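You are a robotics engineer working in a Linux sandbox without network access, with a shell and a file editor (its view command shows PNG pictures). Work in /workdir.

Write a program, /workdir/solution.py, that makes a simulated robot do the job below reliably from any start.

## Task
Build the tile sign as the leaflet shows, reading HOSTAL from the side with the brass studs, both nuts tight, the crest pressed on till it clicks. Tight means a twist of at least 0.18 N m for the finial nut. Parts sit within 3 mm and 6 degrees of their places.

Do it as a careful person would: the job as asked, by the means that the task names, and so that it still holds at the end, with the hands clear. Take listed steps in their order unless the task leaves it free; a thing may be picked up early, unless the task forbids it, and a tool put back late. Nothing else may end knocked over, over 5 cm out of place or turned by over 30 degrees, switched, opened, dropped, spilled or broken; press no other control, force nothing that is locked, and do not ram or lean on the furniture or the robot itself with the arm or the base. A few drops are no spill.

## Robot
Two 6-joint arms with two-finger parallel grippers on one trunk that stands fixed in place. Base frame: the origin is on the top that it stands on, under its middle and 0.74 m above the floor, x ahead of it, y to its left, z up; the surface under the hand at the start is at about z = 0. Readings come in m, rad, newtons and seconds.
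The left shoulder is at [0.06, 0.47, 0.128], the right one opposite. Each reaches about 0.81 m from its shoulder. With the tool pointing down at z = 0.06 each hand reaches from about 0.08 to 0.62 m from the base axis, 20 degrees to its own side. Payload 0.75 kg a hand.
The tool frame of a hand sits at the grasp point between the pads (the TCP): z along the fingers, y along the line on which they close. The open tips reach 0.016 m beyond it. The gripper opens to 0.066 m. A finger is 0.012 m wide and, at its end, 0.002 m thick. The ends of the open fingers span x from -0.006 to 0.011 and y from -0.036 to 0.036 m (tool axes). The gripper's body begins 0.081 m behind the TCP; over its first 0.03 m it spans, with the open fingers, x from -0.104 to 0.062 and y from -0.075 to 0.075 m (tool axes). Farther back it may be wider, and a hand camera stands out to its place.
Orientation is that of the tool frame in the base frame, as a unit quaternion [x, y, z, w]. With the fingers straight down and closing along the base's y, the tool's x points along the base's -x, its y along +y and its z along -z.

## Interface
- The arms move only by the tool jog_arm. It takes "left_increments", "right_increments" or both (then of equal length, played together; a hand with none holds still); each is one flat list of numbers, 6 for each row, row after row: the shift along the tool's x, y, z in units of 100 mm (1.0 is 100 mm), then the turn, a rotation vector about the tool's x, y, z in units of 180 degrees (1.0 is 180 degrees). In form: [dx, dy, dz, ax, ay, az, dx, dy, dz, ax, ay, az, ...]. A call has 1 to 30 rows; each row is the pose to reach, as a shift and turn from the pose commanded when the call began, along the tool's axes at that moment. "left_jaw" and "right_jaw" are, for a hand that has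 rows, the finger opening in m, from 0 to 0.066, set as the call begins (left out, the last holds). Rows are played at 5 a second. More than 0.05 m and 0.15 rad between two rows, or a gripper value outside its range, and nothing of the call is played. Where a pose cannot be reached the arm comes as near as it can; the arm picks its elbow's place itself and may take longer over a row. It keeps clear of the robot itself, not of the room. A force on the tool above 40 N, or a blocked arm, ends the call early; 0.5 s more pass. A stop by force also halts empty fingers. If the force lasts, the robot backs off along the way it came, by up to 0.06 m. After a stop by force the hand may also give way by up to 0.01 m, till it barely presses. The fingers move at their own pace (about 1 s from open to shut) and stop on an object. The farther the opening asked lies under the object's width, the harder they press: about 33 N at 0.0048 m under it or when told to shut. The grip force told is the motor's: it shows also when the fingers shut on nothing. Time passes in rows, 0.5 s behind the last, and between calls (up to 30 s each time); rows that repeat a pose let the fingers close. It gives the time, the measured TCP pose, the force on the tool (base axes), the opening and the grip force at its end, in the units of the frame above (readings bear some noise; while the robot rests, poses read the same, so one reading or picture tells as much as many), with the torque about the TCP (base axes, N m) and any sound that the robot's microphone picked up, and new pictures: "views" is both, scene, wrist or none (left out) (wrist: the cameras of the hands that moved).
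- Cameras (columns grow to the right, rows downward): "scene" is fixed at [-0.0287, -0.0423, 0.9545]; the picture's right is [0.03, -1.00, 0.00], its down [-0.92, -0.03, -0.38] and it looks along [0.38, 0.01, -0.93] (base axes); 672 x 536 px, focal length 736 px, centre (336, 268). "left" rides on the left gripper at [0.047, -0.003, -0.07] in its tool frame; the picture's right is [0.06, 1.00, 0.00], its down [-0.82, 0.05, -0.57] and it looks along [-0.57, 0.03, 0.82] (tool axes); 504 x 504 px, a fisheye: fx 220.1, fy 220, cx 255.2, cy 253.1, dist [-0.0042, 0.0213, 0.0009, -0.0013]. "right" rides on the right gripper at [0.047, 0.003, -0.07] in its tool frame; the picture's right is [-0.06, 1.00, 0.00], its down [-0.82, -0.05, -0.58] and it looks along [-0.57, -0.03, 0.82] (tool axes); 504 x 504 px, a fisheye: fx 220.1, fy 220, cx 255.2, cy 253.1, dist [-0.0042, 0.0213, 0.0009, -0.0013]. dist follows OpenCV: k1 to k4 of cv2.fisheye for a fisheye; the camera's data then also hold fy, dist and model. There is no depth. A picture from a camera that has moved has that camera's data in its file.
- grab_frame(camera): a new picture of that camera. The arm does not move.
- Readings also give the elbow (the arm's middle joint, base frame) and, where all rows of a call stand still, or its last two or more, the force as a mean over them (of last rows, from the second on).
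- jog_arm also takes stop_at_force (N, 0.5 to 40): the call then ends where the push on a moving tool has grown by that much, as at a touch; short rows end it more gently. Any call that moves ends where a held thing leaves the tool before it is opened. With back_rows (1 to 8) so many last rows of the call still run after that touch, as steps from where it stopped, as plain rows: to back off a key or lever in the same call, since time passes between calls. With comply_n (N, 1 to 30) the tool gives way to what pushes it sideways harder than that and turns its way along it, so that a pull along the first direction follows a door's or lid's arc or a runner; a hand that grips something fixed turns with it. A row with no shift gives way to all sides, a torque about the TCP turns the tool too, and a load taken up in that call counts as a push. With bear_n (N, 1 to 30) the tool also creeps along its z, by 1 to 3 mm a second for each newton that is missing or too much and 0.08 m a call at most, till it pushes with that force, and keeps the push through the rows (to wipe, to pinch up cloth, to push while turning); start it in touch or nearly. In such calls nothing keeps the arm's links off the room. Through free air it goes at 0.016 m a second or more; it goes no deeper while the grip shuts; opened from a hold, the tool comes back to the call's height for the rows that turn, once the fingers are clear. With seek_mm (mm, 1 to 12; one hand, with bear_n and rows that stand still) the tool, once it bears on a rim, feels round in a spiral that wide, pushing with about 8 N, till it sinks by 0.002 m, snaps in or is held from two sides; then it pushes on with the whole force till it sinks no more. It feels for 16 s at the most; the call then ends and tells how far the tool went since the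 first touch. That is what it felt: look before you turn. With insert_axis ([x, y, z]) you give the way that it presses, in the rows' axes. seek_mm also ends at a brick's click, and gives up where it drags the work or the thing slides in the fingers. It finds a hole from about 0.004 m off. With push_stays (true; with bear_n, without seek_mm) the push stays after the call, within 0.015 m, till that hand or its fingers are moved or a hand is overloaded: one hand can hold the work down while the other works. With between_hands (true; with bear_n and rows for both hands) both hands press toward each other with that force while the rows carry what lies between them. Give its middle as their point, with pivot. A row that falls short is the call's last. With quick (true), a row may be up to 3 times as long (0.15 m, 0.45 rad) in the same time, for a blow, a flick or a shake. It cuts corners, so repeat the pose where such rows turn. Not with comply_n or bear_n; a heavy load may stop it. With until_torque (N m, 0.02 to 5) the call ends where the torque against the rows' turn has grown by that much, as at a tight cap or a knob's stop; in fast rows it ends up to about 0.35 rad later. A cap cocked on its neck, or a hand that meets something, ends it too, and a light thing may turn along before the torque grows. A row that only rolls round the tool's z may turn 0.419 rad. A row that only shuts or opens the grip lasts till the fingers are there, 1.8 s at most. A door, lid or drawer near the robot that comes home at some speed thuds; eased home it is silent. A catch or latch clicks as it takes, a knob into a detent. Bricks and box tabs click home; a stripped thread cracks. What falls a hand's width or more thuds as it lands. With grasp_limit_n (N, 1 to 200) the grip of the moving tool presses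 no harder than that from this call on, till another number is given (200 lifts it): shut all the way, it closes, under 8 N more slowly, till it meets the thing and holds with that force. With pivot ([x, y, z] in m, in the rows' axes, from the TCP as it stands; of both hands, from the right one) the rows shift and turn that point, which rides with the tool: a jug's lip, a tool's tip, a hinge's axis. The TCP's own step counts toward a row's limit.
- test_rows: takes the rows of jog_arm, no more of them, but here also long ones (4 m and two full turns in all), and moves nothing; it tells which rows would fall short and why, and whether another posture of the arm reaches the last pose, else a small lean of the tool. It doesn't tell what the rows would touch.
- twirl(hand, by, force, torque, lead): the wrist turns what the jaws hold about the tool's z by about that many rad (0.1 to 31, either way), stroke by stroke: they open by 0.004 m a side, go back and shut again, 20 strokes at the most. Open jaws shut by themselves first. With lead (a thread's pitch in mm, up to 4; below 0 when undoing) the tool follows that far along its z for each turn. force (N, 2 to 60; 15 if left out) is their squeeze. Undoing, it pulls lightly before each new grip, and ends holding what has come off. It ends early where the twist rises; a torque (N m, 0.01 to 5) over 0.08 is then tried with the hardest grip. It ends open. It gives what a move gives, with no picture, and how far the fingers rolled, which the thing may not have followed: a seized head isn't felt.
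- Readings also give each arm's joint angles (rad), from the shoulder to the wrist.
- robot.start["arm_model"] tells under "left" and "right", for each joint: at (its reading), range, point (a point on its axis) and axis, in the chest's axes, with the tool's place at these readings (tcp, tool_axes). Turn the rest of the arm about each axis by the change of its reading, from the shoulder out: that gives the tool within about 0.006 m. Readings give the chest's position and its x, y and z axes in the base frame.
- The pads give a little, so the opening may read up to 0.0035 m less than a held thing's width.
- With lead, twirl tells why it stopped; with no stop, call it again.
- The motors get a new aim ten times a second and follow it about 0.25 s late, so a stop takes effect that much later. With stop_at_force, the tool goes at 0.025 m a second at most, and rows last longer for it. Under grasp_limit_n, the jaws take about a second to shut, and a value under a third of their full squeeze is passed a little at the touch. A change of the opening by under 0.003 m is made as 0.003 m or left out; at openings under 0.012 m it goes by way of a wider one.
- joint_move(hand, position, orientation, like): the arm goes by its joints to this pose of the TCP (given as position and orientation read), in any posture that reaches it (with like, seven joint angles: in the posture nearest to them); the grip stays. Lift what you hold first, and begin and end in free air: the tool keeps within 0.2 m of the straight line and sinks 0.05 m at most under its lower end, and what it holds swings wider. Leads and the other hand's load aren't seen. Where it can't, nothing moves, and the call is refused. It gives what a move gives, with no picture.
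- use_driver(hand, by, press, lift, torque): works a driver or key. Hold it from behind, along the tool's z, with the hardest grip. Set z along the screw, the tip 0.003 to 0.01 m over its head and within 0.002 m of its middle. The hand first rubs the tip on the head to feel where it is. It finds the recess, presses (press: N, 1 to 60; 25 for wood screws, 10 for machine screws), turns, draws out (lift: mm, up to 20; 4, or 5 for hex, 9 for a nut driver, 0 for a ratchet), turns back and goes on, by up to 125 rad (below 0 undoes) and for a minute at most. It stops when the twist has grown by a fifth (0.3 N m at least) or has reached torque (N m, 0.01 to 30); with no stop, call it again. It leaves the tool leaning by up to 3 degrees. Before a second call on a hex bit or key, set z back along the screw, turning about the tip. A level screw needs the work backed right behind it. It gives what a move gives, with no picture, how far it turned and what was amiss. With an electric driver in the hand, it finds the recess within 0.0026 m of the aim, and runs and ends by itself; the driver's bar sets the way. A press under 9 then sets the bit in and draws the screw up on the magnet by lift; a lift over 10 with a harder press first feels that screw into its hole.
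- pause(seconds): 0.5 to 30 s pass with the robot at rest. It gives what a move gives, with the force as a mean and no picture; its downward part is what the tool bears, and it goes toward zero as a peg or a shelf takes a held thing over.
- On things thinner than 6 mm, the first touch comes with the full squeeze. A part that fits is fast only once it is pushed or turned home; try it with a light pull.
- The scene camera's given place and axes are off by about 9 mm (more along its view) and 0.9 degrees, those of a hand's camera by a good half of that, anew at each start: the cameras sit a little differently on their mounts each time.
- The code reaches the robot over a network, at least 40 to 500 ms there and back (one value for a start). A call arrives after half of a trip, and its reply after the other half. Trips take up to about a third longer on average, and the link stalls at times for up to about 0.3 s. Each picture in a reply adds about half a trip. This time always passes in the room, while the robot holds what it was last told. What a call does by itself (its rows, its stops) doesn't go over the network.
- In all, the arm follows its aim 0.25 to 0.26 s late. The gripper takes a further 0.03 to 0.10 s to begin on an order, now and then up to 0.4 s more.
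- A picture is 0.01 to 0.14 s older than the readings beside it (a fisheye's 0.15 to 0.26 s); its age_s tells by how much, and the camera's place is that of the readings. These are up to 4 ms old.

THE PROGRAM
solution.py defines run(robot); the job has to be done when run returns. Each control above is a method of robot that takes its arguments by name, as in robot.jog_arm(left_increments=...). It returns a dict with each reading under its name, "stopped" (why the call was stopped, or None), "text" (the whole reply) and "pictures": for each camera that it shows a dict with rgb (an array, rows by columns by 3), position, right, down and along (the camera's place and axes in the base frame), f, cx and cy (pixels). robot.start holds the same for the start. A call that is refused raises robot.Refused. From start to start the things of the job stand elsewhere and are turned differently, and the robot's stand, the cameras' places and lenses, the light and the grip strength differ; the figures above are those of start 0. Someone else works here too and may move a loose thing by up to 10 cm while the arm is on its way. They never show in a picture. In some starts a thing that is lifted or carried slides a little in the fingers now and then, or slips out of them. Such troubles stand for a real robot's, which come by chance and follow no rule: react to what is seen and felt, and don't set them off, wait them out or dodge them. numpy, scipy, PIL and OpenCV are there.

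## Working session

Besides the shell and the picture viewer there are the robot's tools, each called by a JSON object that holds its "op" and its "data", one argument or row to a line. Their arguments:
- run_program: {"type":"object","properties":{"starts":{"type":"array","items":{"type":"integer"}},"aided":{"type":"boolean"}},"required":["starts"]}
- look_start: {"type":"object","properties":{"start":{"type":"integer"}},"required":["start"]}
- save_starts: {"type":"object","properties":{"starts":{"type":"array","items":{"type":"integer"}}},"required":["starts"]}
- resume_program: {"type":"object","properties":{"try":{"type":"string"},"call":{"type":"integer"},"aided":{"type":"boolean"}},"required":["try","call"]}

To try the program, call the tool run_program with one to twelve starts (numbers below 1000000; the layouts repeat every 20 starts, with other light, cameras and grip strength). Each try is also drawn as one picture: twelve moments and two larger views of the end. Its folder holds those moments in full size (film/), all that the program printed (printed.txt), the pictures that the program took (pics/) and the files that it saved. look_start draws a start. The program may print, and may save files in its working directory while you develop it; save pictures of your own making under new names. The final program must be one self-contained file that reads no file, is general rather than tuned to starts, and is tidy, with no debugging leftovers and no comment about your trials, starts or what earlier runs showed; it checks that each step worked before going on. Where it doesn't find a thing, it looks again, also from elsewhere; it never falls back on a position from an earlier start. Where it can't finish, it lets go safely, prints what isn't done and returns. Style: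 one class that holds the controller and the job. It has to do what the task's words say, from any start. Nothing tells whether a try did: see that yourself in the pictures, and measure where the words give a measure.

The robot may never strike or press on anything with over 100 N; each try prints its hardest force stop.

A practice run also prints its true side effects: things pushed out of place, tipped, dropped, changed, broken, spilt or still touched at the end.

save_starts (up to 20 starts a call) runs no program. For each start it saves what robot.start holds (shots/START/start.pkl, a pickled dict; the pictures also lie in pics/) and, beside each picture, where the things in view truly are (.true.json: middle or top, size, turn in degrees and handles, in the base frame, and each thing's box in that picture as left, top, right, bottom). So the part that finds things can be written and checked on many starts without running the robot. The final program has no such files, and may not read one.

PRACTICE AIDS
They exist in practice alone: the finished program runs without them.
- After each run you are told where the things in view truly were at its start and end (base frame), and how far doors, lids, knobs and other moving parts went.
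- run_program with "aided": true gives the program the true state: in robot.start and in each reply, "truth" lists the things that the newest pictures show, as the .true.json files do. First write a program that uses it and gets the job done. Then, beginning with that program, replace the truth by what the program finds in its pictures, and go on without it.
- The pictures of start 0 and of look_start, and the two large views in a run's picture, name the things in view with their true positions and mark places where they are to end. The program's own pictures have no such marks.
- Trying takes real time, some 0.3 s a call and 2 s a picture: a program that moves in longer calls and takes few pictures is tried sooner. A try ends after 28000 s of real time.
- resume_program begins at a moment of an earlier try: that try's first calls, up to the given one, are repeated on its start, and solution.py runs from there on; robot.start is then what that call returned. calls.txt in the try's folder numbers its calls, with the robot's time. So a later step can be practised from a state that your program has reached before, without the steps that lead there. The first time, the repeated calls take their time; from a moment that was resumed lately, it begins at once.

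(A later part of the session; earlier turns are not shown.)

```bash
cd /workdir; cat src/a_geo.py src/b_shapes.py src/c_grasps.py
```

```text
"""Builds the HOSTAL tile sign with two arms, guided by the hand cameras.

Every part is modelled as a few convex solids. Parts are found by their colours, and a Kalman
filter then fits their edges in each picture, learning the arms' joint errors as it goes. A
search over grasps picks the way to each part's place: directly, by way of the board, or from
hand to hand. Shapes are written in millimetres; everything else is in metres and radians.
"""
import contextlib
import functools
import heapq
import itertools
from types import SimpleNamespace as Record

import cv2
import numpy as np
from scipy.spatial import ConvexHull
from scipy.spatial.transform import Rotation

X, Y, Z = np.eye(3)
MM, DEG = 0.001, np.pi / 180
TIGHT = 0.335    # N m, as read at the wrist with its friction; a nut needs 0.18
STROKE = 2.75   # the last joint's angle at either end of a stroke on a nut
TOUR = ((0.22, 0.11, 0.22, 0), (0.3, 0.11, 0.2, 35), (0.42, 0.25, 0.21, 10), (0.24, 0.3, 0.19, 40))


# ---------------------------------------------------------------------------------- geometry

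def unit(vectors):
    return vectors / np.maximum(np.linalg.norm(vectors, axis=-1, keepdims=True), 1e-12)


def pose(position=(0, 0, 0), rotation=np.eye(3)):
    """One 4 x 4 pose, or a stack of them."""
    position = np.asarray(position, float)
    result = np.zeros(np.broadcast_shapes(position.shape[:-1], rotation.shape[:-2]) + (4, 4))
    result[..., :3, :3], result[..., :3, 3], result[..., 3, 3] = rotation, position, 1
    return result


def turn(axis, angle=1.0):
    vectors = np.asarray(angle)[..., None] * axis
    matrices = Rotation.from_rotvec(vectors.reshape(-1, 3)).as_matrix()
    return pose(rotation=matrices.reshape(vectors.shape[:-1] + (3, 3)))


def inverse(frame):
    back = np.swapaxes(frame[..., :3, :3], -1, -2)
    return pose(-(back @ frame[..., :3, 3:])[..., 0], back)


def apply(frame, points):
    return points @ np.swapaxes(frame[..., :3, :3], -1, -2) + (
        frame[:3, 3] if frame.ndim == 2 else frame[..., None, :3, 3])


def nudge(frame, step):
    """Shifts a frame by step[:3] and turns it about its own origin by step[3:]."""
    return pose(frame[..., :3, 3] + step[..., :3], (turn(step[..., 3:]) @ frame)[..., :3, :3])


def difference(frame, start):
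    """The step that nudges start onto frame."""
    rotation = frame[..., :3, :3] @ np.swapaxes(start[..., :3, :3], -1, -2)
    return np.concatenate([frame[..., :3, 3] - start[..., :3, 3],
                           Rotation.from_matrix(rotation).as_rotvec()], -1)


def tool_pose(position, along, across):
    """The tool frame with the fingers along one direction, closing nearly along another."""
    along = unit(np.asarray(along, float))
    side = unit(np.cross(across, along))
    return pose(position, np.stack([side, np.cross(along, side), along], -1))


def project(lens, points):
    """Fisheye pixels of points given in the camera's frame."""
    radius = np.maximum(np.hypot(points[..., 0], points[..., 1]), 1e-9)
    angle = np.arctan2(radius, points[..., 2])
    scale = angle * distortion(lens, angle) / radius
    return points[..., :2] * scale[..., None] * lens.focus + lens.centre


def sight_lines(lens, pixels):
    """Unit directions, in the camera's frame, of fisheye pixels."""
    flat = (pixels - lens.centre) / lens.focus
    angle = radius = np.maximum(np.linalg.norm(flat, axis=-1, keepdims=True), 1e-9)
    for _ in range(5):
        angle = radius / distortion(lens, angle)
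    return np.concatenate([flat * np.sin(angle) / radius, np.cos(angle)], -1)


def distortion(lens, angle):
    square = np.minimum(angle * angle, 2.2)
    k1, k2, k3, k4 = lens.terms
    return 1 + square * (k1 + square * (k2 + square * (k3 + square * k4)))


# -------------------------------------------------------------------------------------- arms

CHAIN = ((Z, (0, 0, 0)), (Y, (0.05955, 0, 0.3)), (Y, (0, 0, 0.3)),
         (Z, (0, 0, 0)), (Y, (0, 0, 0)), (Z, (0, 0, 0.1998)))
LOWEST = np.array([-2.4, -1.6, 0.46, -2.75, 0.3, -2.92])
HIGHEST = np.array([2.4, 1.17, 2.85, 2.75, 2.1, 2.92])
FRICTION = np.array([5, 11.5, 6, 1.5, 1.5, 4.5]) / 1000   # how far each joint trails its command
STIFFNESS = np.array([100, 220, 215, 70, 85, 22])         # N m for each radian beyond that


def read_pose(reply, hand):
    return pose(reply[hand + '_position'], Rotation.from_quat(reply[hand + '_orientation']).as_matrix())


def links(shoulder, joints):
    """The frames from the shoulder to the tool; frame i lies on the axis of joint i."""
    frames = [pose(shoulder)]
    for (axis, reach), angle in zip(CHAIN, np.moveaxis(joints, -1, 0)):
        frames.append(frames[-1] @ turn(axis, angle) @ pose(reach))
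    return frames


def joints_for(shoulder, tool):
    """Elbow-up joint angles for tool poses; out of reach gives a straight arm."""
    (ahead, _, up), fore, hand = CHAIN[1][1], CHAIN[2][1][2], CHAIN[5][1][2]
    upper, crook = np.hypot(ahead, up), np.arctan2(ahead, up)
    x, y, z = np.moveaxis(tool[..., :3, 3] - hand * tool[..., :3, 2] - shoulder, -1, 0)
    span, lean, heading = np.sqrt(x * x + y * y + z * z), np.arctan2(np.hypot(x, y), z), np.arctan2(y, x)
    first = lean - np.arccos(np.clip((upper**2 + span**2 - fore**2) / (2 * upper * span), -1, 1))
    second = lean + np.arccos(np.clip((fore**2 + span**2 - upper**2) / (2 * fore * span), -1, 1))
    rest = inverse(turn(Z, heading) @ turn(Y, second)) @ tool
    return np.stack([heading, first - crook, second - first + crook,
                     np.arctan2(rest[..., 1, 2], rest[..., 0, 2]),
                     np.arccos(np.clip(rest[..., 2, 2], -1, 1)),
                     np.arctan2(rest[..., 2, 1], -rest[..., 2, 0])], -1)


def evenly(shoulder, path, pace):
    """Postures along a path, so spaced that the tool goes `pace` at most from one to the next."""
    tools = links(shoulder, path)[-1]
    steps = np.linalg.norm(difference(tools[1:], tools[:-1]).reshape(-1, 2, 3), axis=2)
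    marks = np.r_[0, np.cumsum((steps * (1, 0.3)).max(1) + 1e-9)]
    wanted = np.linspace(0, marks[-1], int(marks[-1] / pace) + 2)
    return np.column_stack([np.interp(wanted, marks, angles) for angles in path.T])


def strain(joints):
    """How awkward a posture is; infinite beyond the joints' working range."""
    room = np.minimum(joints - LOWEST, HIGHEST - joints)
    cost = (np.maximum(1 - room / 0.35, 0) ** 2).sum(-1) + 0.03 * (joints[..., 3::2] ** 2).sum(-1)
    return np.where(room.min(-1) > 0, cost, np.inf)


# ------------------------------------------------------------------------------------ shapes

PAINTS = dict(
    unknown=(0, 0, 0), room=(150, 180, 180), table=(182, 135, 86), board=(200, 192, 160),
    wood=(192, 158, 104), paper=(250, 248, 230), iron=(70, 66, 58), sheen=(105, 102, 93),
    hole=(35, 33, 28), steel=(205, 205, 195), brass=(180, 143, 42), cobalt=(75, 95, 170),
    glaze=(232, 228, 210), clay=(165, 120, 82), cream=(235, 222, 190), H=(75, 88, 160),
    O=(245, 212, 70), S=(85, 160, 75), T=(235, 138, 62), A=(205, 72, 55), L=(155, 105, 165))
GLARE = np.array([195, 189, 174])
MATT = ('table', 'board', 'wood', 'clay')
PAINT = {name: index for index, name in enumerate(PAINTS)}
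COLOURS = np.array(list(PAINTS.values()), np.float32)

WORD = 'HOSTAL'
BOARD_TOP = 12 * MM
HOLDERS = ((5, 340), (55, -255), (5, -340), (-45, 255), (55, 255), (-45, -255))
PITCH, RAIL_TOP, POST_TOP, END_TOP, STUD_TOP, STUD_OUT = 56, 15, 73, 92, 109, 177
BAR_THICK, TENON_TOP, STEM_END = 6, 19, 41.8
LETTERS = dict(   # centre lines on a tile's face, from its lower left corner
    H=((15, 60), (15, 25), (15, 43), (35, 43), (35, 60), (35, 25)),
    O=((25, 60), (18, 55), (15, 43), (18, 31), (25, 25), (32, 31), (35, 43), (32, 55), (25, 60)),
    S=((33, 56), (25, 60), (17, 56), (18, 47), (32, 41), (33, 30), (25, 25), (17, 30)),
    T=((15, 60), (35, 60), (25, 60), (25, 25)),
    A=((15, 25), (25, 60), (35, 25), (32, 36), (18, 36)),
    L=((18, 60), (18, 25), (35, 25)))


def solid(corners, paint, faces=(), outlined=True):
    """A convex solid with samples of its edges and its skin; faces are (normal, other paint)."""
    corners = np.array(corners, float) * MM
    hull = ConvexHull(corners)
    planes, face = np.unique(hull.equations.round(7), axis=0, return_inverse=True)
    face = face.ravel()
    paints = np.full(len(planes), PAINT[paint])
    for normal, other in faces:
        paints[planes[:, :3] @ normal > 0.99] = PAINT[other]
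    edges = []
    for one, corner in np.ndindex(hull.neighbors.shape):
        sides = face[[one, hull.neighbors[one, corner]]]
        if sides[0] < sides[1]:
            start, end = corners[np.delete(hull.simplices[one], corner)]
            count = min(int(np.linalg.norm(end - start) / 0.0025) + 1, 110)
            edges += [(start + (end - start) * (k + 0.5) / count, unit(end - start), *planes[sides, :3])
                      for k in range(count)]
    triangles = corners[hull.simplices]
    areas = np.linalg.norm(np.cross(*(triangles[:, 1:] - triangles[:, :1]).swapaxes(0, 1)), axis=1) / 2
    count = int(np.clip(hull.area / 3e-5, 60, 700))
    chosen = np.searchsorted(np.cumsum(areas) / areas.sum(), (np.arange(count) + 0.5) / count)
    mix = np.random.default_rng(0).dirichlet(np.ones(3), count)
    skin = np.column_stack([np.einsum('nk,nkc->nc', mix, triangles[chosen]), planes[face[chosen], :3],
                            np.full(count, hull.area / count), paints[face[chosen]]])
    centre = (corners.min(0) + corners.max(0)) / 2
    return Record(corners=corners, planes=planes, paints=paints, edges=np.array(edges), skin=skin,
                  centre=centre, radius=np.linalg.norm(corners - centre, axis=1).max(),
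                  outlined=outlined and paint != 'unknown')


def box(x, y, z, paint, **options):
    return solid(list(itertools.product(x, y, z)), paint, **options)


def iron(x, y, z, **options):
    return box(x, y, z, 'iron', faces=[(Z, 'sheen')], **options)


def lathe(profile, paint, at=(0, 0, 0), axis=2, sides=24, **options):
    """A round solid from (radius, height) pairs."""
    angles = np.arange(sides) * 2 * np.pi / sides
    grow = 2 / (1 + np.cos(np.pi / sides))
    corners = [(grow * radius * np.cos(angle), grow * radius * np.sin(angle), height)
               for radius, height in profile for angle in angles]
    return solid(np.roll(corners, axis + 1, axis=1) + at, paint, **options)


def ball(radius, paint, at, sides=12):
    angles = np.linspace(0, np.pi, sides // 2 + 1)
    return lathe(list(zip(radius * np.sin(angles), radius * np.cos(angles))), paint, at, sides=sides)


def shape(*solids):
    """Solids joined into one rigid shape."""
    sizes = [len(each.planes) for each in solids]
    body = Record(solids=solids, planes=np.vstack([each.planes for each in solids]),
                  starts=np.cumsum([0] + sizes[:-1]),
                  centres=np.array([each.centre for each in solids]),
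                  radii=np.array([each.radius for each in solids]),
                  corners=np.vstack([each.corners for each in solids]),
                  edges=np.vstack([each.edges[:None if each.outlined else 0] for each in solids]))
    skin = np.vstack([each.skin for each in solids])
    body.skin = skin[distance(body, skin[:, :3] + 2e-5 * skin[:, 3:6]) > 0]
    points = np.vstack([body.corners] + [each.edges[:, 0] for each in solids] + [body.skin[:, :3]])
    body.points = points[np.unique(points // (4 * MM), axis=0, return_index=True)[1]]
    return body


def distance(body, points):
    """How far points lie outside a shape, a little less than true near its corners."""
    heights = points @ body.planes[:, :3].T + body.planes[:, 3]
    return np.maximum.reduceat(heights, body.starts, axis=1).min(1)


def gap(body, frame, points):
    """The least distance from a shape to points, counted up to 5 cm."""
    local = apply(inverse(frame), points)
    near = ((local > body.corners.min(0) - 0.05) & (local < body.corners.max(0) + 0.05)).all(1)
    return distance(body, local[near]).min(initial=0.05) if near.any() else 0.05


def board_shape():
    holders = [box((x - 8.7, x + 8.7), (y - 29.6, y + 29.6), (12, 25.3), 'wood') for x, y in HOLDERS]
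    rests = [box((-128, -82), (y - 5, y + 5), (12, 22), 'wood') for y in (-110, 110)]
    body = shape(box((-165, 165), (-420, 420), (0, 12), 'clay', faces=[(Z, 'board')]), *holders, *rests)
    body.points = body.points[body.points[:, 2] > BOARD_TOP + MM]
    return body


def leaflet_shape():
    corners = [(x, y, z) for x, z in ((-96, 0), (46, 265), (96, 0)) for y in (-210, 210)]
    return shape(solid(corners, 'paper'))


def stand_shape():
    """The brass studs are on the -x side, and the word runs toward -y."""
    solids = [iron((-34.8, 34.8), (-191.8, 191.8), (0, 6.8)), iron((-7.4, 7.4), (-183.8, 183.8), (6.8, RAIL_TOP))]
    flanges = ((-7.4, -5.3), (5.3, 7.4))
    for y in PITCH * np.arange(-2, 3):
        solids += [iron(x, (y - 6, y + 6), (RAIL_TOP, POST_TOP)) for x in flanges]
        solids.append(iron((-5.3, 5.3), (y - 2.4, y + 2.4), (RAIL_TOP, 66), outlined=False))
    for end in (-1, 1):
        solids += [iron(x, (end * 162, end * 175), (RAIL_TOP, END_TOP)) for x in flanges]
        solids += [iron((-7.4, 7.4), (end * 175, end * 183.8), (RAIL_TOP, END_TOP)),
                   iron((-5.3, 5.3), (end * 165.6, end * 175), (RAIL_TOP, 84), outlined=False),
                   lathe(((2.8, END_TOP), (2.8, STUD_TOP)), 'steel', (0, end * STUD_OUT, 0), sides=12)]
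    return shape(*solids, *[ball(3, 'brass', (-25, y, 6.8), sides=8) for y in (-140, 0, 140)])


def bar_shape():
    holes = [lathe(((3.8, 5), (3.8, BAR_THICK + 0.05)), 'hole', (0, y, 0), sides=16)
             for y in (-STUD_OUT, STUD_OUT)]
    return shape(iron((-10, 10), (-190, 190), (0, BAR_THICK)),
                 iron((-2.5, 2.5), (-5, 5), (BAR_THICK, TENON_TOP)), *holes)


def tile_shape(letter):
    """The letter is on the -x face, inside a border of the tile's own colour."""
    return shape(box((-4, 4), (-24.9, 24.9), (0, 75), 'glaze', faces=[(X, 'clay')]),
                 box((-4.03, -3), (-24.3, 24.3), (0.7, 74.3), letter),
                 box((-4.06, -3), (-18, 18), (7, 68), 'cream'))


def tile_print(letter):
    """The ink on a tile's face, a pixel to the millimetre: the letter, and the flower at its foot."""
    ink = np.zeros((76, 51), np.float32)
    cv2.polylines(ink, [np.array(LETTERS[letter])], False, 1, 4)
    cv2.line(ink, (14, 15), (36, 15), 1, 2)
    cv2.circle(ink, (25, 15), 4, 1, -1)
    return cv2.GaussianBlur(ink, (0, 0), 1.5)


def nut_shape():
    return shape(lathe(((13, 0), (13, 13)), 'brass'),
                 lathe(((6, 13), (6, 17)), 'brass', sides=12, outlined=False),
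                 ball(7.2, 'brass', (0, 0, 23), sides=16))


def crest_shape():
    """Both faces show the flower; the origin is the middle of the disc."""
    rim = ((25.3, -6.45), (27, -3.3), (27.6, 0), (27, 3.3), (25.3, 6.45))
    rings = ((24.5, 'cobalt'), (21.6, 'glaze'), (19, 'cobalt'), (9.3, 'T'))
    return shape(lathe(rim, 'cobalt', axis=0, sides=32, faces=[(X, 'glaze'), (-X, 'glaze')]),
                 lathe(((11.5, -STEM_END), (11.5, -23.5)), 'cobalt'),
                 *[lathe(((radius, -6.48 - 0.03 * layer), (radius, 6.48 + 0.03 * layer)), paint, axis=0, sides=40,
                         outlined=radius > 20) for layer, (radius, paint) in enumerate(rings)])


def robot_shape(shoulders):
    """The arms' feet and the camera pole between them."""
    solids = [lathe(((60, 0), (60, 900)), 'unknown', sides=8)]
    for x, y, z in np.array(shoulders) / MM:
        solids += [lathe(((120, 0), (120, 14)), 'unknown', (x, y, 0), sides=8),
                   lathe(((75, 0), (75, z - 40)), 'unknown', (x, y, 0), sides=8)]
    return shape(*solids)


@functools.lru_cache(maxsize=None)
def hand_shape(opening_mm):
    """The gripper's body, and its fingers if an opening is given."""
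    solids = [box((-40, 42), (-78, 78), (-112, -78), 'unknown'),
              box((40, 66), (-12, 12), (-110, -65), 'unknown'),
              box((-106, -40), (-25, 25), (-152, -98), 'unknown'),
              box((-40, 42), (-40, 40), (-235, -112), 'unknown')]
    tip, knuckle, root = (-2.5, 8.5, 2, 16), (-21, 20, 24, -34), (-32, 32, 26, -55)
    for side in (-1, 1) if opening_mm is not None else ():
        for sections in ((tip, knuckle), (knuckle, root, (-32, 32, 26, -80))):
            solids.append(solid([(x, side * (opening_mm / 2 + y), z) for back, front, thick, z in sections
                                 for x in (back, front) for y in (0, thick)], 'unknown'))
    return shape(*solids)


LIMB = shape(box((-35, 35), (-35, 35), (-330, 0), 'unknown'))

# The fingers' outline in the hand's own camera: ends (x, y from the inner face, z) and span used.
FINGER_OUTLINE = (((17.6, 24.1, -34.1), (7.8, 2, 15.2), np.linspace(0.25, 0.96, 30)),
                  ((8.1, 0, 15.95), (-2.1, 0, 15.95), np.linspace(0.15, 0.85, 10)),
                  ((-2.1, 0, 15.95), (-28.1, 7.25, -55.1), np.linspace(0.04, 0.85, 40)))


# ---------------------------------------------------------------------------------- pictures

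def cast(scene, eye, directions):
    """Depth, paint and shaded colour of what each ray meets among (shape, pose) pairs."""
    depth = eye[2] / np.maximum(-directions[:, 2], 1e-3)
    ground = eye[:2] + depth[:, None] * directions[:, :2]
    on_table = (np.abs(ground - (0.3, 0)) < (0.42, 0.6)).all(1)
    paint = np.where(on_table, PAINT['table'], PAINT['room'])
    upward = np.ones(len(directions))
    for body, frame in scene:
        origin, local = apply(inverse(frame), eye), directions @ frame[:3, :3]
        toward = body.centres - origin
        near = (toward @ local.T) ** 2 > ((toward ** 2).sum(1) - body.radii ** 2)[:, None]
        for each, passing in zip(body.solids, near):
            rays = np.flatnonzero(passing)
            if len(rays):
                slope = local[rays] @ each.planes[:, :3].T + 1e-12
                crossing = -(each.planes[:, :3] @ origin + each.planes[:, 3]) / slope
                entering = np.where(slope < 0, crossing, -np.inf)
                entry, face = entering.max(1), entering.argmax(1)
                hit = (entry > 0) & (entry < np.where(slope > 0, crossing, np.inf).min(1)) & (entry < depth[rays])
                rays, face = rays[hit], face[hit]
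                depth[rays], paint[rays] = entry[hit], each.paints[face]
                upward[rays] = each.planes[face, :3] @ frame[2, :3]
    return depth, paint, shaded(paint, upward)


def shaded(paint, upward):
    return COLOURS[paint] * (0.78 + 0.22 * np.clip(upward, -0.5, 1))[..., None]


def sample(image, pixels):
    """Reads an image between its pixels; outside it reads zero."""
    grid = pixels.reshape(len(pixels), -1, 2).astype(np.float32)
    return cv2.remap(image, grid, None, cv2.INTER_LINEAR).reshape(pixels.shape[:-1] + image.shape[2:])


def tint(colour):
    """Colour coordinates in which hue counts for more than brightness."""
    red, green, blue = np.moveaxis(np.asarray(colour, np.float32), -1, 0)
    total = red + green + blue + 20
    return np.stack([(red - green) / total, (green - blue) / total, 0.08 * np.log(total)], -1)


def misfit(tints, paint):
    """How far each pixel's tint lies from a paint's, glare on glossy paints allowed for."""
    shares = (0, 0.15) if list(PAINTS)[paint] in MATT else (0, 0.25, 0.5)
    shades = [tint((1 - share) * 0.9 * COLOURS[paint] + share * GLARE) for share in shares]
    return np.sqrt(np.min([cv2.transform((tints - shade) ** 2, np.ones((1, 3))) for shade in shades], axis=0))


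def search_edges(image, free, edges, reach):
    """Looks across each expected edge for its step in colour; what a shadow could also make counts for less.

    Gives the offsets, which were found, and where a step of any colour lies right on the edge.
    """
    span = np.ceil(reach.max()) + 1.5
    offsets = np.arange(-span, span + 0.1, 0.5)
    lines = edges.pixels[:, None] + offsets[:, None] * edges.normals[:, None]
    along = edges.normals[:, None, ::-1] * (1, -1)
    colours = sum(sample(image, lines + side * along) for side in (-1, 0, 1)) / 3
    filters = unit(edges.steps - 0.75 * (edges.steps * edges.hues).sum(1, keepdims=True) * edges.hues)
    strength = (edges.steps * filters).sum(1)
    level = np.einsum('nsc,nc->ns', colours, filters / strength[:, None])
    rise = (level[:, 4:] - level[:, :-4] + 0.5 * (level[:, 3:-1] - level[:, 1:-3])) / 1.3
    before, here, after, offsets = rise[:, :-2], rise[:, 1:-1], rise[:, 2:], offsets[3:-3]
    peaks = (here >= before) & (here > after) & (np.abs(offsets) <= reach[:, None])
    peaks &= sample(free, lines[:, 3:-3]) > 0.99
    merit = np.where(peaks, np.minimum(here, 1) * np.exp(-0.5 * (offsets / reach[:, None]) ** 2), -1)
    best = np.arange(len(merit)), merit.argmax(1)
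    bend = np.minimum(before[best] - 2 * here[best] + after[best], -1e-6)
    found = (merit[best] > 0) & (here[best] > 0.2) & (here[best] * strength > 6)
    contrast = np.linalg.norm(colours[:, 5:-1] - colours[:, 1:-5], axis=2) * (np.abs(offsets) < 2.8)
    visible = (contrast.max(1) > 20) & (np.abs(offsets[contrast.argmax(1)]) < 1.3)
    return np.where(found, offsets[best[1]] + 0.25 * (before[best] - after[best]) / bend, 0), found, visible


# ------------------------------------------------------------------------------------ grasps

def pinches(point, along, across, width, depth, cost, final, aside=3):
    """Two grasps of a point `depth` short of the fingertips, with the camera on either side.

    A final grasp is one with which the part can be fitted to the sign.
    """
    return [Record(pose=tool_pose(np.multiply(point, MM), along, flip * across) @ pose(
        np.array([-aside, 0, depth - 16]) * MM), width=width * MM, cost=cost, final=final) for flip in (1, -1)]


def slanted(axis, degrees):
    """Straight down, turned about an axis."""
    return apply(turn(axis, degrees * DEG), -Z)


def tile_grasps():
    grasps = []
    pads = ((0, 63), (11, 63), (-11, 63), (12, 45), (-12, 45), (12, 25), (-12, 25), (0, 12))
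    for (y, z), tilt in itertools.product(pads, range(-180, 180, 15)):
        inward = slanted(X, tilt) @ unit(np.array([0, -y, 37.5 - z]))
        if inward > 0.4:
            grasps += pinches((0, y, z), slanted(X, tilt), X, 8, 10, 0.5 * (1 - inward) + abs(y) / 100, z > 60)
    for z, tilt in itertools.product((18, 37, 57), (-120, -90, -60, 60, 90, 120)):
        grasps += pinches((0, 0, z), slanted(Y, tilt), Y, 49.8, 2, 0.5, False)
    return grasps


def bar_grasps():
    return [grasp for y, tilt in itertools.product((0, -20, 20), (0, -15, 15, -30, 30))
            for grasp in pinches((0, y, 3), slanted(X, tilt), X, 20, 7, abs(y) / 20 + abs(tilt) / 30, True)]


def nut_grasps():
    grasps = []
    for spin, tilt in itertools.product(turn(Z, np.arange(12) * 30 * DEG), (0, 30, 45, 60, 90, 116, 135)):
        grasps += pinches((0, 0, 7), apply(spin, slanted(Y, tilt)), apply(spin, Y), 26,
                          np.interp(tilt, (0, 45, 90), (3.5, 2.5, 6)), 0, tilt == 0, aside=3 * (tilt > 0))
    return grasps


def crest_grasps():
    grasps = []
    for tilt, spin in itertools.product(range(-135, 136, 15), (0, -30, 30, -60, 60)):
        about = turn(X, spin * DEG)
        grasps += pinches((0, 0, 0), apply(about, slanted(Y, tilt)), apply(about, Y), 55, 3.5,
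                          abs(spin) / 60, spin == 0 and abs(tilt) <= 60)
    for spin in (0, -30, 30):
        grasps += pinches(-14 * slanted(X, spin), slanted(X, spin), X, 13, 9, abs(spin) / 60, True)
    return grasps
```

```bash
cd /workdir; sed -n 1,290p src/d_see.py
```

```text
class SignBuilder:
    """The controller and the job.

    A step that goes wrong raises RuntimeError; the part is then looked for and tried anew.
    """

    def __init__(self, robot):
        self.robot = robot
        self.random = np.random.default_rng(0)
        self.doubt = np.zeros((0, 0))   # covariance of all that the filter estimates
        self.arms = [self.new_arm(name) for name in ('left', 'right')]
        self.robot_body = robot_shape([arm.shoulder for arm in self.arms])
        self.spare_slots = self.new_slots([0] * 7)
        self.views = []
        self.sounds = []
        self.things = []
        upright, either_way = [pose()], turn(Z, np.array([0, np.pi]))
        lying = [turn(axis, angle * DEG) for axis in (Y, X) for angle in (90, -90)]
        self.board = self.new_thing('board', board_shape(), 'board', upright)
        self.leaflet = self.new_thing('leaflet', leaflet_shape(), 'paper', upright)
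        self.stand = self.new_thing('stand', stand_shape(), 'sheen', upright)
        self.bar = self.new_thing('bar', bar_shape(), 'sheen', upright, bar_grasps(),
                                  pose(END_TOP * MM * Z) @ either_way)
        self.tiles = [self.new_thing(letter, tile_shape(letter), letter, lying, tile_grasps(),
                                     pose(np.array([[0, (2.5 - slot) * PITCH, RAIL_TOP]]) * MM), rise=0.09)
                      for slot, letter in enumerate(WORD)]
        self.crest = self.new_thing('crest', crest_shape(), 'cobalt', [turn(Y, 97 * DEG), turn(Y, 82 * DEG)],
                                    crest_grasps(), pose((END_TOP + BAR_THICK + STEM_END) * MM * Z) @ either_way)
        self.nuts = [self.new_thing(name, nut_shape(), 'brass', [pose(), turn(Y, 116 * DEG)], nut_grasps())
                     for name in ('first nut', 'second nut')]
        self.take_readings(robot.start)

    # ------------------------------------------------------------------------ what is believed

    def new_slots(self, spread):
        """Makes room in the filter for quantities with this uncertainty."""
        known = len(self.doubt)
        self.doubt = np.pad(self.doubt, (0, len(spread)))
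        self.doubt[known:, known:] = np.diag(np.square(spread))
        return np.arange(known, len(self.doubt))

    def new_arm(self, name):
        start = self.robot.start
        model, picture = start['arm_model'][name], start['pictures'][name]
        mirror = model['axis'][0][2]
        arm = Record(name=name, parent=None, side=-mirror, signs=np.array([mirror, 1, 1, mirror, 1, mirror]),
                     shoulder=np.add(start['chest position'], model['point'][1]),
                     slots=self.new_slots([0.03] * 6), offset=np.zeros(6), joints=None, opening=0,
                     aim=None, width=0, droop=np.zeros(6), heading=np.zeros(6), synced=False, holding=None)
        tool = read_pose(start, name)
        axes = Rotation.from_matrix(np.column_stack([picture[key] for key in ('right', 'down', 'along')]))
        lens = Record(focus=np.array([picture['f'], picture['fy']]), terms=picture['dist'],
                      centre=np.array([picture['cx'], picture['cy']]) - 0.5)
        arm.camera = Record(parent=arm, pose=inverse(tool) @ pose(picture['position'], axes.as_matrix()),
                            slots=self.new_slots([4 * MM] * 3 + [0.5 * DEG] * 3 + [0.3]),
                            lens=lens, gain=np.ones(3), bloom=0.4)
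        return arm

    def new_thing(self, name, body, paint, rests, grasps=(), homes=None, rise=0.04):
        """Rests are the ways it may lie; homes are its right poses on the stand, entered from `rise` above."""
        thing = Record(name=name, shape=body, paint=paint, rests=rests, grasps=grasps, homes=homes, rise=rise,
                       parent=None, pose=None, slots=self.new_slots([0] * 6), samples=0, support=0.0, doubted=0,
                       upright=1.0, tumbled=False, brought=False, fitted=False)
        self.things.append(thing)
        return thing

    def known(self):
        return [thing for thing in self.things
                if thing.pose is not None and (thing.parent is not self.stand or self.stand.pose is not None)]

    def frame(self, item):
        """The believed pose, in the base frame, of a tool, a camera or a thing."""
        if item is None:
            return pose()
        if hasattr(item, 'shoulder'):
            return links(item.shoulder, item.joints + item.offset)[-1]
        return self.frame(item.parent) @ item.pose

    def sensitivity(self, item):
        """The twist, about the base's origin, that each filter slot gives an item."""
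        if item is None:
            return np.zeros((6, len(self.doubt)))
        twists = self.sensitivity(item.parent)
        if hasattr(item, 'shoulder'):
            for slot, (axis, _), frame in zip(item.slots, CHAIN, links(item.shoulder, item.joints + item.offset)):
                spin = frame[:3, :3] @ axis
                twists[:, slot] = np.r_[np.cross(frame[:3, 3], spin), spin]
        else:
            axes = self.frame(item.parent)[:3, :3]
            twists[:3, item.slots[:6]] = np.hstack([axes, np.cross(self.frame(item)[:3, 3], axes.T).T])
            twists[3:, item.slots[3:6]] = axes
        return twists

    def put(self, thing, parent, frame, shift_mm, turn_deg):
        """Believes from now on that the thing rides on the parent, at about this base-frame pose."""
        thing.parent, thing.pose = parent, inverse(self.frame(parent)) @ frame
        self.doubt[thing.slots] = self.doubt[:, thing.slots] = 0
        self.unsettle(thing, shift_mm, turn_deg)

    def unsettle(self, thing, shift_mm, turn_deg):
        """Allows for a small move of the thing, along and about its parent's axes."""
        spread = np.r_[np.ones(3) * shift_mm * MM, np.ones(3) * turn_deg * DEG]
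        self.doubt[thing.slots, thing.slots] += spread ** 2

    def loosen(self, thing, shift_mm):
        """Allows for a resting thing's slide by that much, and for a matching turn."""
        size = np.linalg.norm(np.ptp(thing.shape.corners, axis=0)) / 3
        rock = 0.02 if thing is self.stand else 1 if thing.tumbled else 0.3
        self.unsettle(thing, shift_mm * np.array([1, 1, rock]), shift_mm * MM / size / DEG * np.array([rock, rock, 1]))

    def take_readings(self, reply):
        for arm in self.arms:
            joints = joints_for(arm.shoulder, read_pose(reply, arm.name))
            if arm.joints is not None:
                travel = np.abs(joints - arm.joints).sum()
                self.doubt[arm.slots, arm.slots] += 0.003 ** 2 * travel + min(travel, 0.0007) ** 2
            arm.joints, arm.opening = joints, reply[arm.name + '_opening']
        self.sounds.append(reply.get('heard') or '')
        return reply

    def other(self, arm):
        return self.arms[arm is self.arms[0]]

    def floor(self, points):
        """The height of the board or the table under points."""
        if self.board.pose is None:
            return np.zeros(points.shape[:-1])
        local = apply(inverse(self.board.pose), points)
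        on_board = (np.abs(local[..., :2]) < self.board.shape.corners[:, :2].max(0)).all(-1)
        return (points - local)[..., 2] + BOARD_TOP * on_board

    def arm_parts(self, arm):
        """The hand, forearm and upper arm as (shape, pose) pairs."""
        frames = links(arm.shoulder, arm.joints + arm.offset)
        return [(hand_shape(round(arm.opening / MM)), frames[-1]), (LIMB, frames[3]), (LIMB, frames[2])]

    def scene(self, view, without=None):
        """All that a view may show, as (shape, pose) pairs."""
        return [(thing.shape, self.frame(thing)) for thing in self.known() if thing is not without] + view.robot

    # --------------------------------------------------------------------------------- seeing

    def look(self, arm):
        """Takes a picture with a hand's camera and corrects all beliefs by it."""
        picture, camera = self.robot.grab_frame(camera=arm.name)['pictures'][arm.name], arm.camera
        view = Record(arm=arm, camera=camera, image=picture['rgb'].astype(np.float32))
        if arm.holding is None and arm.opening > 0.05:
            view.free = np.ones(view.image.shape[:2], np.float32)
            self.refine(view, lambda: self.finger_edges(arm))
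        view.robot = [(self.robot_body, pose())] + self.arm_parts(arm)[:1] + self.arm_parts(self.other(arm))
        _, paint, colour = self.render(view)
        view.free = self.open_area(view, paint)
        board = (paint == PAINT['board']) & (view.free[1::3, 1::3] > 0)
        if board.sum() > 300:
            camera.gain = np.median(colour[board] / (view.image[1::3, 1::3][board] + 1), axis=0)
        view.image *= camera.gain.astype(np.float32)
        anchor = None
        if self.board.pose is not None:
            for thing in self.known():
                self.unsettle(thing, 0.05, 0.02)
            self.judge(self.refine(view, lambda: self.thing_edges(view, self.known())))
            anchor = self.board
        view.camera = Record(parent=anchor, pose=inverse(self.frame(anchor)) @ self.frame(camera),
                             slots=self.spare_slots, lens=camera.lens, bloom=camera.bloom)
        self.views = self.views[-11:] + [view]
        for thing in self.known():
            if thing is self.stand or hasattr(thing.parent, 'shoulder'):
                self.track(thing, view)
            if thing.name in WORD and abs(thing.upright) < 1 and thing.support > 0.6:
                thing.upright += self.read_print(thing, view)
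        return view

    def read_print(self, tile, view):
        """How much better a tile's print matches as believed than upside down; zero if it does not show."""
        rows, columns = np.mgrid[11:65, 11:40].reshape(2, -1)
        frame, camera = self.frame(tile), self.frame(view.camera)
        lines = apply(frame, np.column_stack([np.full(len(rows), -4), 25 - columns, rows]) * MM) - camera[:3, 3]
        pixels, ranges = project(view.camera.lens, lines @ camera[:3, :3]), np.linalg.norm(lines, axis=1)
        shown = (sample(view.free, pixels) > 0.99) & (lines @ frame[:3, 0] > 1.3 * ranges ** 2) & (
            cast(self.scene(view), camera[:3, 3], unit(lines))[0] > ranges - MM)
        if shown.mean() < 0.5:
            return 0
        dark, ink = -sample(view.image, pixels[shown]).min(1), tile_print(tile.name)
        upright, flipped = (np.corrcoef(dark, each[rows, columns][shown])[0, 1] for each in (ink, ink[::-1, ::-1]))
        return 2.5 * (max(upright, 0.3) - max(flipped, 0.3))

    def heed_print(self, thing):
        """Turns the belief about a tile upside down, if its print has shown that."""
        if thing.upright < 0:
            self.put(thing, thing.parent, self.frame(thing) @ pose(75 * MM * Z) @ turn(X, np.pi), 1, 1)
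            thing.upright = -thing.upright

    def track(self, thing, view):
        """Fits a thing more widely where its edges no longer show as expected: it may have slid.

        The stand's dark edges show poorly and are easily taken for shadows, so it is slower to follow.
        """
        clear_view = thing.parent is self.other(view.arm)
        samples, support = (100, 0.5) if thing is self.stand else (25, 0.9 if clear_view else 0.7)
        for spread in (3, 6, 12):
            if thing.samples < samples or thing.support > support:
                break
            wanted, doubt = max(thing.support + min(0.15, 0.4 * (1 - thing.support)), 0.6), self.doubt.copy()
            beliefs = [(item, dict(vars(item))) for item in (*self.things, *self.arms, *(a.camera for a in self.arms))]
            if thing.parent is self.board:
                self.loosen(thing, spread)
            else:
                self.unsettle(thing, spread * np.array([1, 0.1, 1]), spread * np.array([0.1, 1.5, 0.1]))
            self.judge(self.fit_alone(thing, view))
            if thing.support < wanted or thing.samples < samples:
                self.doubt = doubt
                for item, belief in beliefs:
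                    vars(item).update(belief)

    def expect(self, thing, share):
        """Gives up a thing's place if less than a share of its edges showed in the last picture.

        Glare may hide edges too, so less is asked of a thing that has been looked for anew.
        """
        if thing.samples >= 25 and thing.support < share / (1 + thing.doubted):
            thing.doubted += 1
            thing.pose = None
            raise RuntimeError(f'the {thing.name} is not where it was seen')

    def render(self, view, without=None):
        """What every third pixel should show: depth, paint and colour."""
        rows, columns = np.indices(view.image.shape[:2])[:, 1::3, 1::3]
        lines = sight_lines(view.camera.lens, np.column_stack([columns.ravel(), rows.ravel()]))
        eye = self.frame(view.camera)
        layers = cast(self.scene(view, without), eye[:3, 3], lines @ eye[:3, :3].T)
        return [layer.reshape(rows.shape + layer.shape[1:]) for layer in layers]

    @staticmethod
    def open_area(view, paint):
        """The pixels within the lens's circle that do not show the robot."""
        height, width = view.image.shape[:2]
        free = cv2.erode((paint != PAINT['unknown']).astype(np.float32), np.ones((3, 3)))
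        rows, columns = np.indices((height, width))
        return cv2.resize(free, (width, height), interpolation=cv2.INTER_NEAREST) * (
            np.hypot(rows - height / 2, columns - width / 2) < 0.484 * width)

    def in_picture(self, camera, points, tangents):
        """Pixels of edge points, and the edges' normals there."""
        to_camera = inverse(self.frame(camera))
        pixels = project(camera.lens, apply(to_camera, points))
        along = unit(project(camera.lens, apply(to_camera, points + 1e-4 * tangents)) - pixels)
        return pixels, along[:, ::-1] * (-1, 1)

    def finger_edges(self, arm):
        """The open fingers' outline, which tells how the camera sits on the hand."""
        points, tangents = [], []
        for side, (start, end, shares) in itertools.product((-1, 1), FINGER_OUTLINE):
            start, end = (np.array([start, end]) * MM + Y * arm.opening / 2) * (1, side, 1)
            points.append(start + shares[:, None] * (end - start))
            tangents.append(np.tile(side * unit(end - start), (len(shares), 1)))
        tool = self.frame(arm)
        points = apply(tool, np.vstack(points))
        pixels, normals = self.in_picture(arm.camera, points, np.vstack(tangents) @ tool[:3, :3].T)
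        return Record(owners=[arm], owner=np.zeros(len(points), int), points=points, pixels=pixels,
                      normals=normals, steps=np.tile((70.0, 60, 50), (len(points), 1)), hues=np.zeros(3), glow=0)

    def thing_edges(self, view, things):
        """Samples of the things' edges that should show, each with its expected step in colour."""
        camera, scene = self.frame(view.camera), self.scene(view)
        eye = camera[:3, 3]
        edges = np.vstack([thing.shape.edges @ frame[:3, :3].T + np.outer((1, 0, 0, 0), frame[:3, 3])
                           for thing, frame in zip(things, map(self.frame, things))])
        owner = np.repeat(np.arange(len(things)), [len(thing.shape.edges) for thing in things])
        facing = np.einsum('nkc,nc->nk', edges[:, 2:], eye - edges[:, 0]) > 0
        sharp = (edges[:, 2] * edges[:, 3]).sum(1) < 0.6
        kept = np.flatnonzero((facing[:, 0] != facing[:, 1]) | (facing[:, 0] & sharp))
        pixels, normals = self.in_picture(view.camera, edges[kept, 0], edges[kept, 1])
        shown = sample(view.free, pixels) > 0.99
        lines = edges[kept[shown], 0] - eye
        shown[shown] = cast(scene, eye, unit(lines))[0] > np.linalg.norm(lines, axis=1) - 0.4 * MM
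        kept, pixels, normals = kept[shown], pixels[shown], normals[shown]
        cells = np.column_stack([pixels // 2.5, np.arctan2(*normals.T) % np.pi // 0.8, owner[kept]])
        apart = np.unique(cells, axis=0, return_index=True)[1]
        kept, pixels, normals = kept[apart], pixels[apart], normals[apart]
        beside = pixels + np.array([-1.6, -0.35, 0.35, 1.6])[:, None, None] * normals
        _, paint, colour = cast(scene, eye, sight_lines(view.camera.lens, beside.reshape(-1, 2)) @ camera[:3, :3].T)
        colour = colour.reshape(4, -1, 3)
        outer, step, other = np.linalg.norm(np.diff(colour, axis=0), axis=2)
        clean = (step > 22) & (outer + other < 0.5 * step) & (paint.reshape(4, -1) != PAINT['unknown']).all(0)
        behind, ahead = colour[1:3, clean]
        return Record(owners=things, owner=owner[kept[clean]], points=edges[kept[clean], 0], pixels=pixels[clean],
                      normals=normals[clean], steps=ahead - behind, hues=unit(ahead + behind),
                      glow=(behind - ahead).sum(1) / (behind + ahead).sum(1))

    def edge_slopes(self, camera, edges):
```

```bash
cd /workdir; sed -n 291,541p src/d_see.py
```

```text
        """How each filter slot moves each edge sample along its normal, in pixels."""
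        frame = self.frame(camera)
        local = apply(inverse(frame), edges.points)
        moved = project(camera.lens, local + 1e-6 * frame[:3, None, :3])
        pull = ((moved - edges.pixels) * edges.normals).sum(-1).T / 1e-6
        wrench = np.hstack([pull, np.cross(edges.points, pull)])
        slopes = -wrench @ self.sensitivity(camera)
        for index, owner in enumerate(edges.owners):
            slopes[edges.owner == index] += wrench[edges.owner == index] @ self.sensitivity(owner)
        slopes[:, camera.slots[6]] = edges.glow
        return slopes

    def refine(self, view, expected_edges):
        """An iterated, robust Kalman update by the edges of one picture, searched ever more narrowly."""
        camera, total = view.camera, np.zeros(len(self.doubt))
        posterior = self.doubt
        for narrowing in 0.6 ** np.arange(9):
            edges = expected_edges()
            edges.fitting = edges.visible = np.zeros(len(edges.owner), bool)
            if len(edges.owner) < 8:
                break
            slopes = self.edge_slopes(camera, edges)
            spread = np.sqrt(np.maximum(((slopes @ self.doubt) * slopes).sum(1), 0))
            reach = np.maximum(np.minimum(3 * spread, 70) * narrowing, 2.5)
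            offsets, found, edges.visible = search_edges(view.image, view.free, edges, reach)
            offsets = offsets - camera.bloom * edges.glow + slopes @ total
            trust = found * np.minimum(1, 50 / np.bincount(edges.owner)[edges.owner]) / (0.16 * reach) ** 2
            estimate = total
            for width in (0.7, 0.5, 0.35, 0.25, 0.25):
                weights = trust / (1 + ((offsets - slopes @ estimate) / (width * reach)) ** 2) ** 2
                weighted = slopes.T * weights
                posterior = np.linalg.solve(np.eye(len(total)) + self.doubt @ weighted @ slopes, self.doubt)
                estimate = posterior @ weighted @ offsets
            edges.fitting = found & (np.abs(offsets - slopes @ estimate) < 0.9)
            step, total = estimate - total, estimate
            self.correct(step, camera)
            if reach.max() < 4 and np.abs(slopes @ step).max() < 0.7:
                break
        self.doubt = (posterior + posterior.T) / 2
        return edges

    def correct(self, step, camera):
        for arm in self.arms:
            arm.offset = arm.offset + step[arm.slots]
        cameras = {id(each): each for each in (camera, self.arms[0].camera, self.arms[1].camera)}.values()
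        for each in cameras:
            each.bloom += step[each.slots[6]]
        for item in [*self.known(), *cameras]:
            item.pose = nudge(item.pose, step[item.slots[:6]])

    @staticmethod
    def judge(edges):
        """Notes for each thing how many edge samples should show, and what share of them does."""
        for index, thing in enumerate(edges.owners):
            showing = (edges.fitting | edges.visible)[edges.owner == index]
            thing.samples, thing.support = len(showing), showing.sum() / max(len(showing), 1)

    # -------------------------------------------------------------------------------- finding

    def evidence(self, view, thing):
        """For each of a thing's paints and each pixel: how much better it explains the pixel than other things do."""
        tints, (depth, paint, _) = tint(view.image), self.render(view, without=thing)
        enlarge = functools.partial(cv2.resize, dsize=view.free.shape[::-1], interpolation=cv2.INTER_NEAREST)
        explained = np.ones_like(view.free)
        for letter in WORD.replace(thing.name, '') if thing.name in WORD else ():
            explained = np.minimum(explained, misfit(tints, PAINT[letter]) + 0.02)
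        for index in np.unique(paint):
            around = enlarge(cv2.dilate((paint == index).astype(np.uint8), np.ones((3, 3)))) > 0
            explained = np.where(around, np.minimum(explained, misfit(tints, index)), explained)
        usable = view.free * enlarge((paint != PAINT['room']).astype(np.uint8))
        paints = np.unique(thing.shape.skin[:, 7]).astype(int)
        own = np.array([misfit(tints, index) for index in paints])
        gains = usable * np.clip(2 * (explained - own) / (explained + own + 0.02), -0.5, 1)
        return Record(gains=gains.astype(np.float16), layer=np.searchsorted(paints, range(len(PAINTS))),
                      usable=usable > 0, depth=enlarge(depth.astype(np.float32)),
                      camera=self.frame(view.camera), lens=view.camera.lens)

    @staticmethod
    def merit(skin, frames, clues):
        """For each pose: the evidence summed over the skin in view, and the amount of that skin."""
        points, paints = apply(frames, skin[:, :3]), skin[:, 7].astype(int)
        normals = skin[:, 3:6] @ np.swapaxes(frames[:, :3, :3], 1, 2)
        total = seen = 0
        for clue in clues:
            lines = points - clue.camera[:3, 3]
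            depth = np.sqrt(np.einsum('nkc,nkc->nk', lines, lines))
            pixels = project(clue.lens, lines @ clue.camera[:3, :3]).round().astype(int)
            column, row = np.moveaxis(pixels.clip(0, len(clue.usable) - 1), -1, 0)
            weight = np.maximum(-np.einsum('nkc,nkc->nk', lines, normals) / depth, 0) / np.maximum(depth, 0.15)
            weight *= clue.usable[row, column] & (clue.depth[row, column] > depth - 0.01)
            total, seen = total + (weight * clue.gains[clue.layer[paints], row, column]).sum(1), seen + weight.sum(1)
        return total, seen

    def place_board(self):
        """Believes the board to lie where its outline takes in most of the board-coloured pixels."""
        self.board.pose, spots, gains = None, [], []
        for view in self.views:
            clue = self.evidence(view, self.board)
            rows, columns = 5 * np.argwhere(clue.usable[::5, ::5]).T
            lines = sight_lines(clue.lens, np.column_stack([columns, rows])) @ clue.camera[:3, :3].T
            spots.append(clue.camera[:3, 3] + lines * (BOARD_TOP - clue.camera[2, 3]) / lines[:, 2:])
            gains.append(clue.gains[clue.layer[PAINT['board']], rows, columns].astype(float))
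        spots, gains, half = np.vstack(spots), np.concatenate(gains), self.board.shape.corners[:, :2].max(0)
        best = pose(0.35 * X)
        for spread in np.geomspace(0.1, 0.005, 6):
            frames = np.r_[[best], nudge(best, self.random.normal(size=(150, 6)) * spread * (0.5, 1, 0, 0, 0, 0.7))]
            best = max(frames, key=lambda frame: (np.abs(apply(inverse(frame), spots)[:, :2]) < half).all(1) @ gains)
        self.put(self.board, None, best, (30, 30, 0.3), (0.1, 0.1, 5))

    def resting(self, thing, frames):
        """The poses lowered or raised onto the board or the table, the bar's onto its rests."""
        corners = apply(frames, thing.shape.corners[::1 + len(thing.shape.corners) // 250])
        lift = (self.floor(corners) - corners[..., 2]).max(1)
        if thing is self.bar:
            lift += 10 * MM * (np.abs(apply(inverse(self.board.pose), frames[:, :3, 3])[:, 0] + 0.105) < 0.025)
        return pose(np.outer(lift, Z)) @ frames

    def sightings(self, paint, clues, count):
        """Sight lines, as eyes and directions, drawn at random from the pixels that show a paint."""
        found = [np.r_[0.3 * X + Z, -Z, 1e-6]]
        for clue in clues:
            gains = clue.gains[clue.layer[paint]].astype(np.float32)
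            rows, columns = 2 * np.argwhere(cv2.blur(gains, (3, 3))[::2, ::2] > 0.2).T
            lines = sight_lines(clue.lens, np.column_stack([columns, rows])) @ clue.camera[:3, :3].T
            found.append(np.column_stack([np.tile(clue.camera[:3, 3], (len(lines), 1)), lines,
                                          np.maximum(gains[rows, columns], 0) ** 3 * (lines[:, 2] < -0.2)]))
        found = np.vstack(found)
        return np.split(self.random.choice(found[:, :6], count, p=found[:, 6] / found[:, 6].sum()), 2, axis=1)

    def search(self, thing, rest, clues, lean=0):
        """The pose that the pictures' colours favour, among those that rest in a given way or lean from it."""
        skin = thing.shape.skin
        skin = skin[(skin[:, 7] != PAINT['cream']) & (skin[:, 3:6] @ rest[2, :3] > -0.5 - lean)]
        skin = self.random.choice(skin, 250, p=skin[:, 6] / skin[:, 6].sum())
        upper = skin[skin[:, 3:6] @ rest[2, :3] > -0.5]
        paint = PAINT[thing.paint] if (upper[:, 7] == PAINT[thing.paint]).any() else PAINT['clay']
        eyes, lines = self.sightings(paint, clues, 800)
        swing = 0.3 if thing is self.leaflet else np.pi
        size = np.linalg.norm(np.ptp(apply(rest, thing.shape.corners), axis=0)[:2]) / 3
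        frames = pose(0.3 * X) @ turn(Z, self.random.uniform(-swing, swing, len(lines))) @ rest
        frames = self.resting(thing, nudge(frames, self.random.normal(size=(800, 6)) * lean * (0, 0, 0, 0.5, 0.5, 0)))
        spots = apply(frames, self.random.choice(skin[skin[:, 7] == paint, None, :3], len(lines)))[:, 0]
        frames[:, :3, 3] += eyes + lines * (spots[:, 2:] - eyes[:, 2:]) / lines[:, 2:] - spots
        frames, centre = self.resting(thing, frames), pose(thing.shape.skin[:, :3].mean(0))
        for spread in np.geomspace(0.005 + size / 5, MM, 9 + 9 * lean):
            best = frames[np.argsort(-self.merit(skin, frames, clues)[0])[:12]]
            steps = self.random.normal(size=(120, 6)) * spread * (1, 1, lean / 2, lean / size, lean / size, 1 / size)
            moved = nudge(np.tile(best, (10, 1, 1)) @ centre, steps) @ inverse(centre)
            frames = self.resting(thing, moved)
            frames[:, 2, 3] += lean * np.maximum(moved - frames, 0)[:, 2, 3]
            frames = np.vstack([best, frames])
        return frames[np.argmax(self.merit(skin, frames, clues)[0])]

    def colour_match(self, thing, frame, clues):
        """How well the pictures show the thing's telling colours at a pose, from -0.5 to 1."""
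        skin = thing.shape.skin
        skin = skin[np.isin(skin[:, 7], (PAINT[thing.paint], PAINT['clay']))]
        total, seen = self.merit(skin, frame[None], clues)
        return total[0] / (seen[0] + 0.1 * len(skin))

    def fit_alone(self, thing, view):
        """Fits one thing's edges in a kept view."""
        kept = view.camera.pose
        self.doubt[self.spare_slots] = self.doubt[:, self.spare_slots] = 0
        self.doubt[self.spare_slots[:6], self.spare_slots[:6]] = np.repeat((0.7 * MM, 0.1 * DEG), 3) ** 2
        edges = self.refine(view, lambda: self.thing_edges(view, [thing]))
        view.camera.pose = kept
        return edges

    def try_pose(self, thing, frame, views):
        """Fits the thing's edges in kept views, from a pose on; gives the samples that fit, and all."""
        self.put(thing, self.board, frame, 0, 0)
        self.loosen(thing, 15 if thing is self.leaflet else 4)
        fitting = []
        for view in views * 2:
            self.loosen(thing, 3 if thing is self.leaflet else 0.8)
            fitting.append(self.fit_alone(thing, view).fitting)
        fitting = np.concatenate(fitting[len(views):])
        return fitting.sum(), len(fitting)

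    def proposals(self, thing, clues):
        """Groups of poses that the colours suggest: a part's home, a tile's likeliest holder, then anywhere.

        What a fruitless group covers in the pictures is left out of the next search.
        """
        if thing.brought and self.stand.pose is not None:
            yield self.frame(self.stand) @ pose(np.outer((0, 5 * MM), Z)) @ thing.homes[0]
        if thing.name in WORD:
            holders = [self.board.pose @ pose((x * MM, y * MM, BOARD_TOP)) @ turn(Z, yaw)
                       for x, y in HOLDERS for yaw in (0, np.pi)]
            yield [max(holders, key=lambda frame: self.colour_match(thing, frame, clues))]
        for _ in range(3):
            frames = []
            for rest, lean in itertools.product(thing.rests, range(1 + thing.tumbled)):
                frame = self.search(thing, rest, clues, lean)
                centre = pose(apply(frame, thing.shape.skin[:, :3].mean(0)))
                twins = 8 if thing.paint == 'brass' and rest[2, 2] < 0 else 2
                frames += list(centre @ turn(Z, np.arange(twins) * 2 * np.pi / twins) @ inverse(centre) @ frame)
            yield frames
            clues = [self.without_patch(clue, apply(frames[0], thing.shape.points)) for clue in clues]

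    @staticmethod
    def without_patch(clue, points):
        """The evidence with the neighbourhood of some points blanked."""
        kept = np.ones(clue.usable.shape, np.uint8)
        for pixel in project(clue.lens, apply(inverse(clue.camera), points)).round().astype(int):
            cv2.circle(kept, pixel.tolist(), 10, 0, -1)
        return Record(**{**vars(clue), 'gains': clue.gains * kept})

    def find(self, thing, views):
        """Searches pictures for a thing that stands or lies somewhere; tells whether it was found.

        Colours propose poses, and the one whose edges fit best is taken.
        """
        thing.parent, thing.pose, results = self.board, None, []
        clues = [self.evidence(view, thing) for view in views]
        for frames in self.proposals(thing, clues):
            for frame in frames:
                if self.colour_match(thing, frame, clues) > 0.05:
                    shown = [self.merit(thing.shape.skin, frame[None], [clue])[1][0] for clue in clues]
                    fitting, samples = self.try_pose(thing, frame, [views[k] for k in np.argsort(shown)[::-1][:4]])
                    match = self.colour_match(thing, self.frame(thing), clues)
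                    if match > 0.15 and fitting > 0.4 * samples + 12:
                        results.append(((fitting - 0.3 * samples) * match ** 0.5, self.frame(thing)))
            thing.pose = None
            if results:
                self.put(thing, self.board, max(results, key=lambda result: result[0])[1], 0, 0)
                if thing.name in WORD:
                    thing.upright = sum(self.read_print(thing, view) for view in views)
                    self.heed_print(thing)
                frame = self.frame(thing)
                self.put(thing, self.stand if self.engaged(thing, frame) else self.board, frame, 0, 0)
                self.loosen(thing, 2)
                return True
        return False

    def nearest_home(self, part, frame):
        """The home, in the stand's frame, that is turned most like a pose."""
        turned = (inverse(self.frame(self.stand)) @ frame)[:3, :3]
        return max(part.homes, key=lambda home: (home[:3, :3] * turned).sum())

    def engaged(self, part, frame):
        """Whether a part in this pose sits in its home, or straight over it on its way in."""
        if not part.brought or self.stand.pose is None:
            return False
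        home = self.frame(self.stand) @ self.nearest_home(part, frame)
        apart = difference(frame, home)
        return np.linalg.norm(apart[:2]) < 4 * MM and -4 * MM < apart[2] < part.rise / 2 and (
            frame[:3, 2] @ home[:3, 2] > 0.98 and (part.paint == 'brass' or abs(apart[5]) < 0.2))
```

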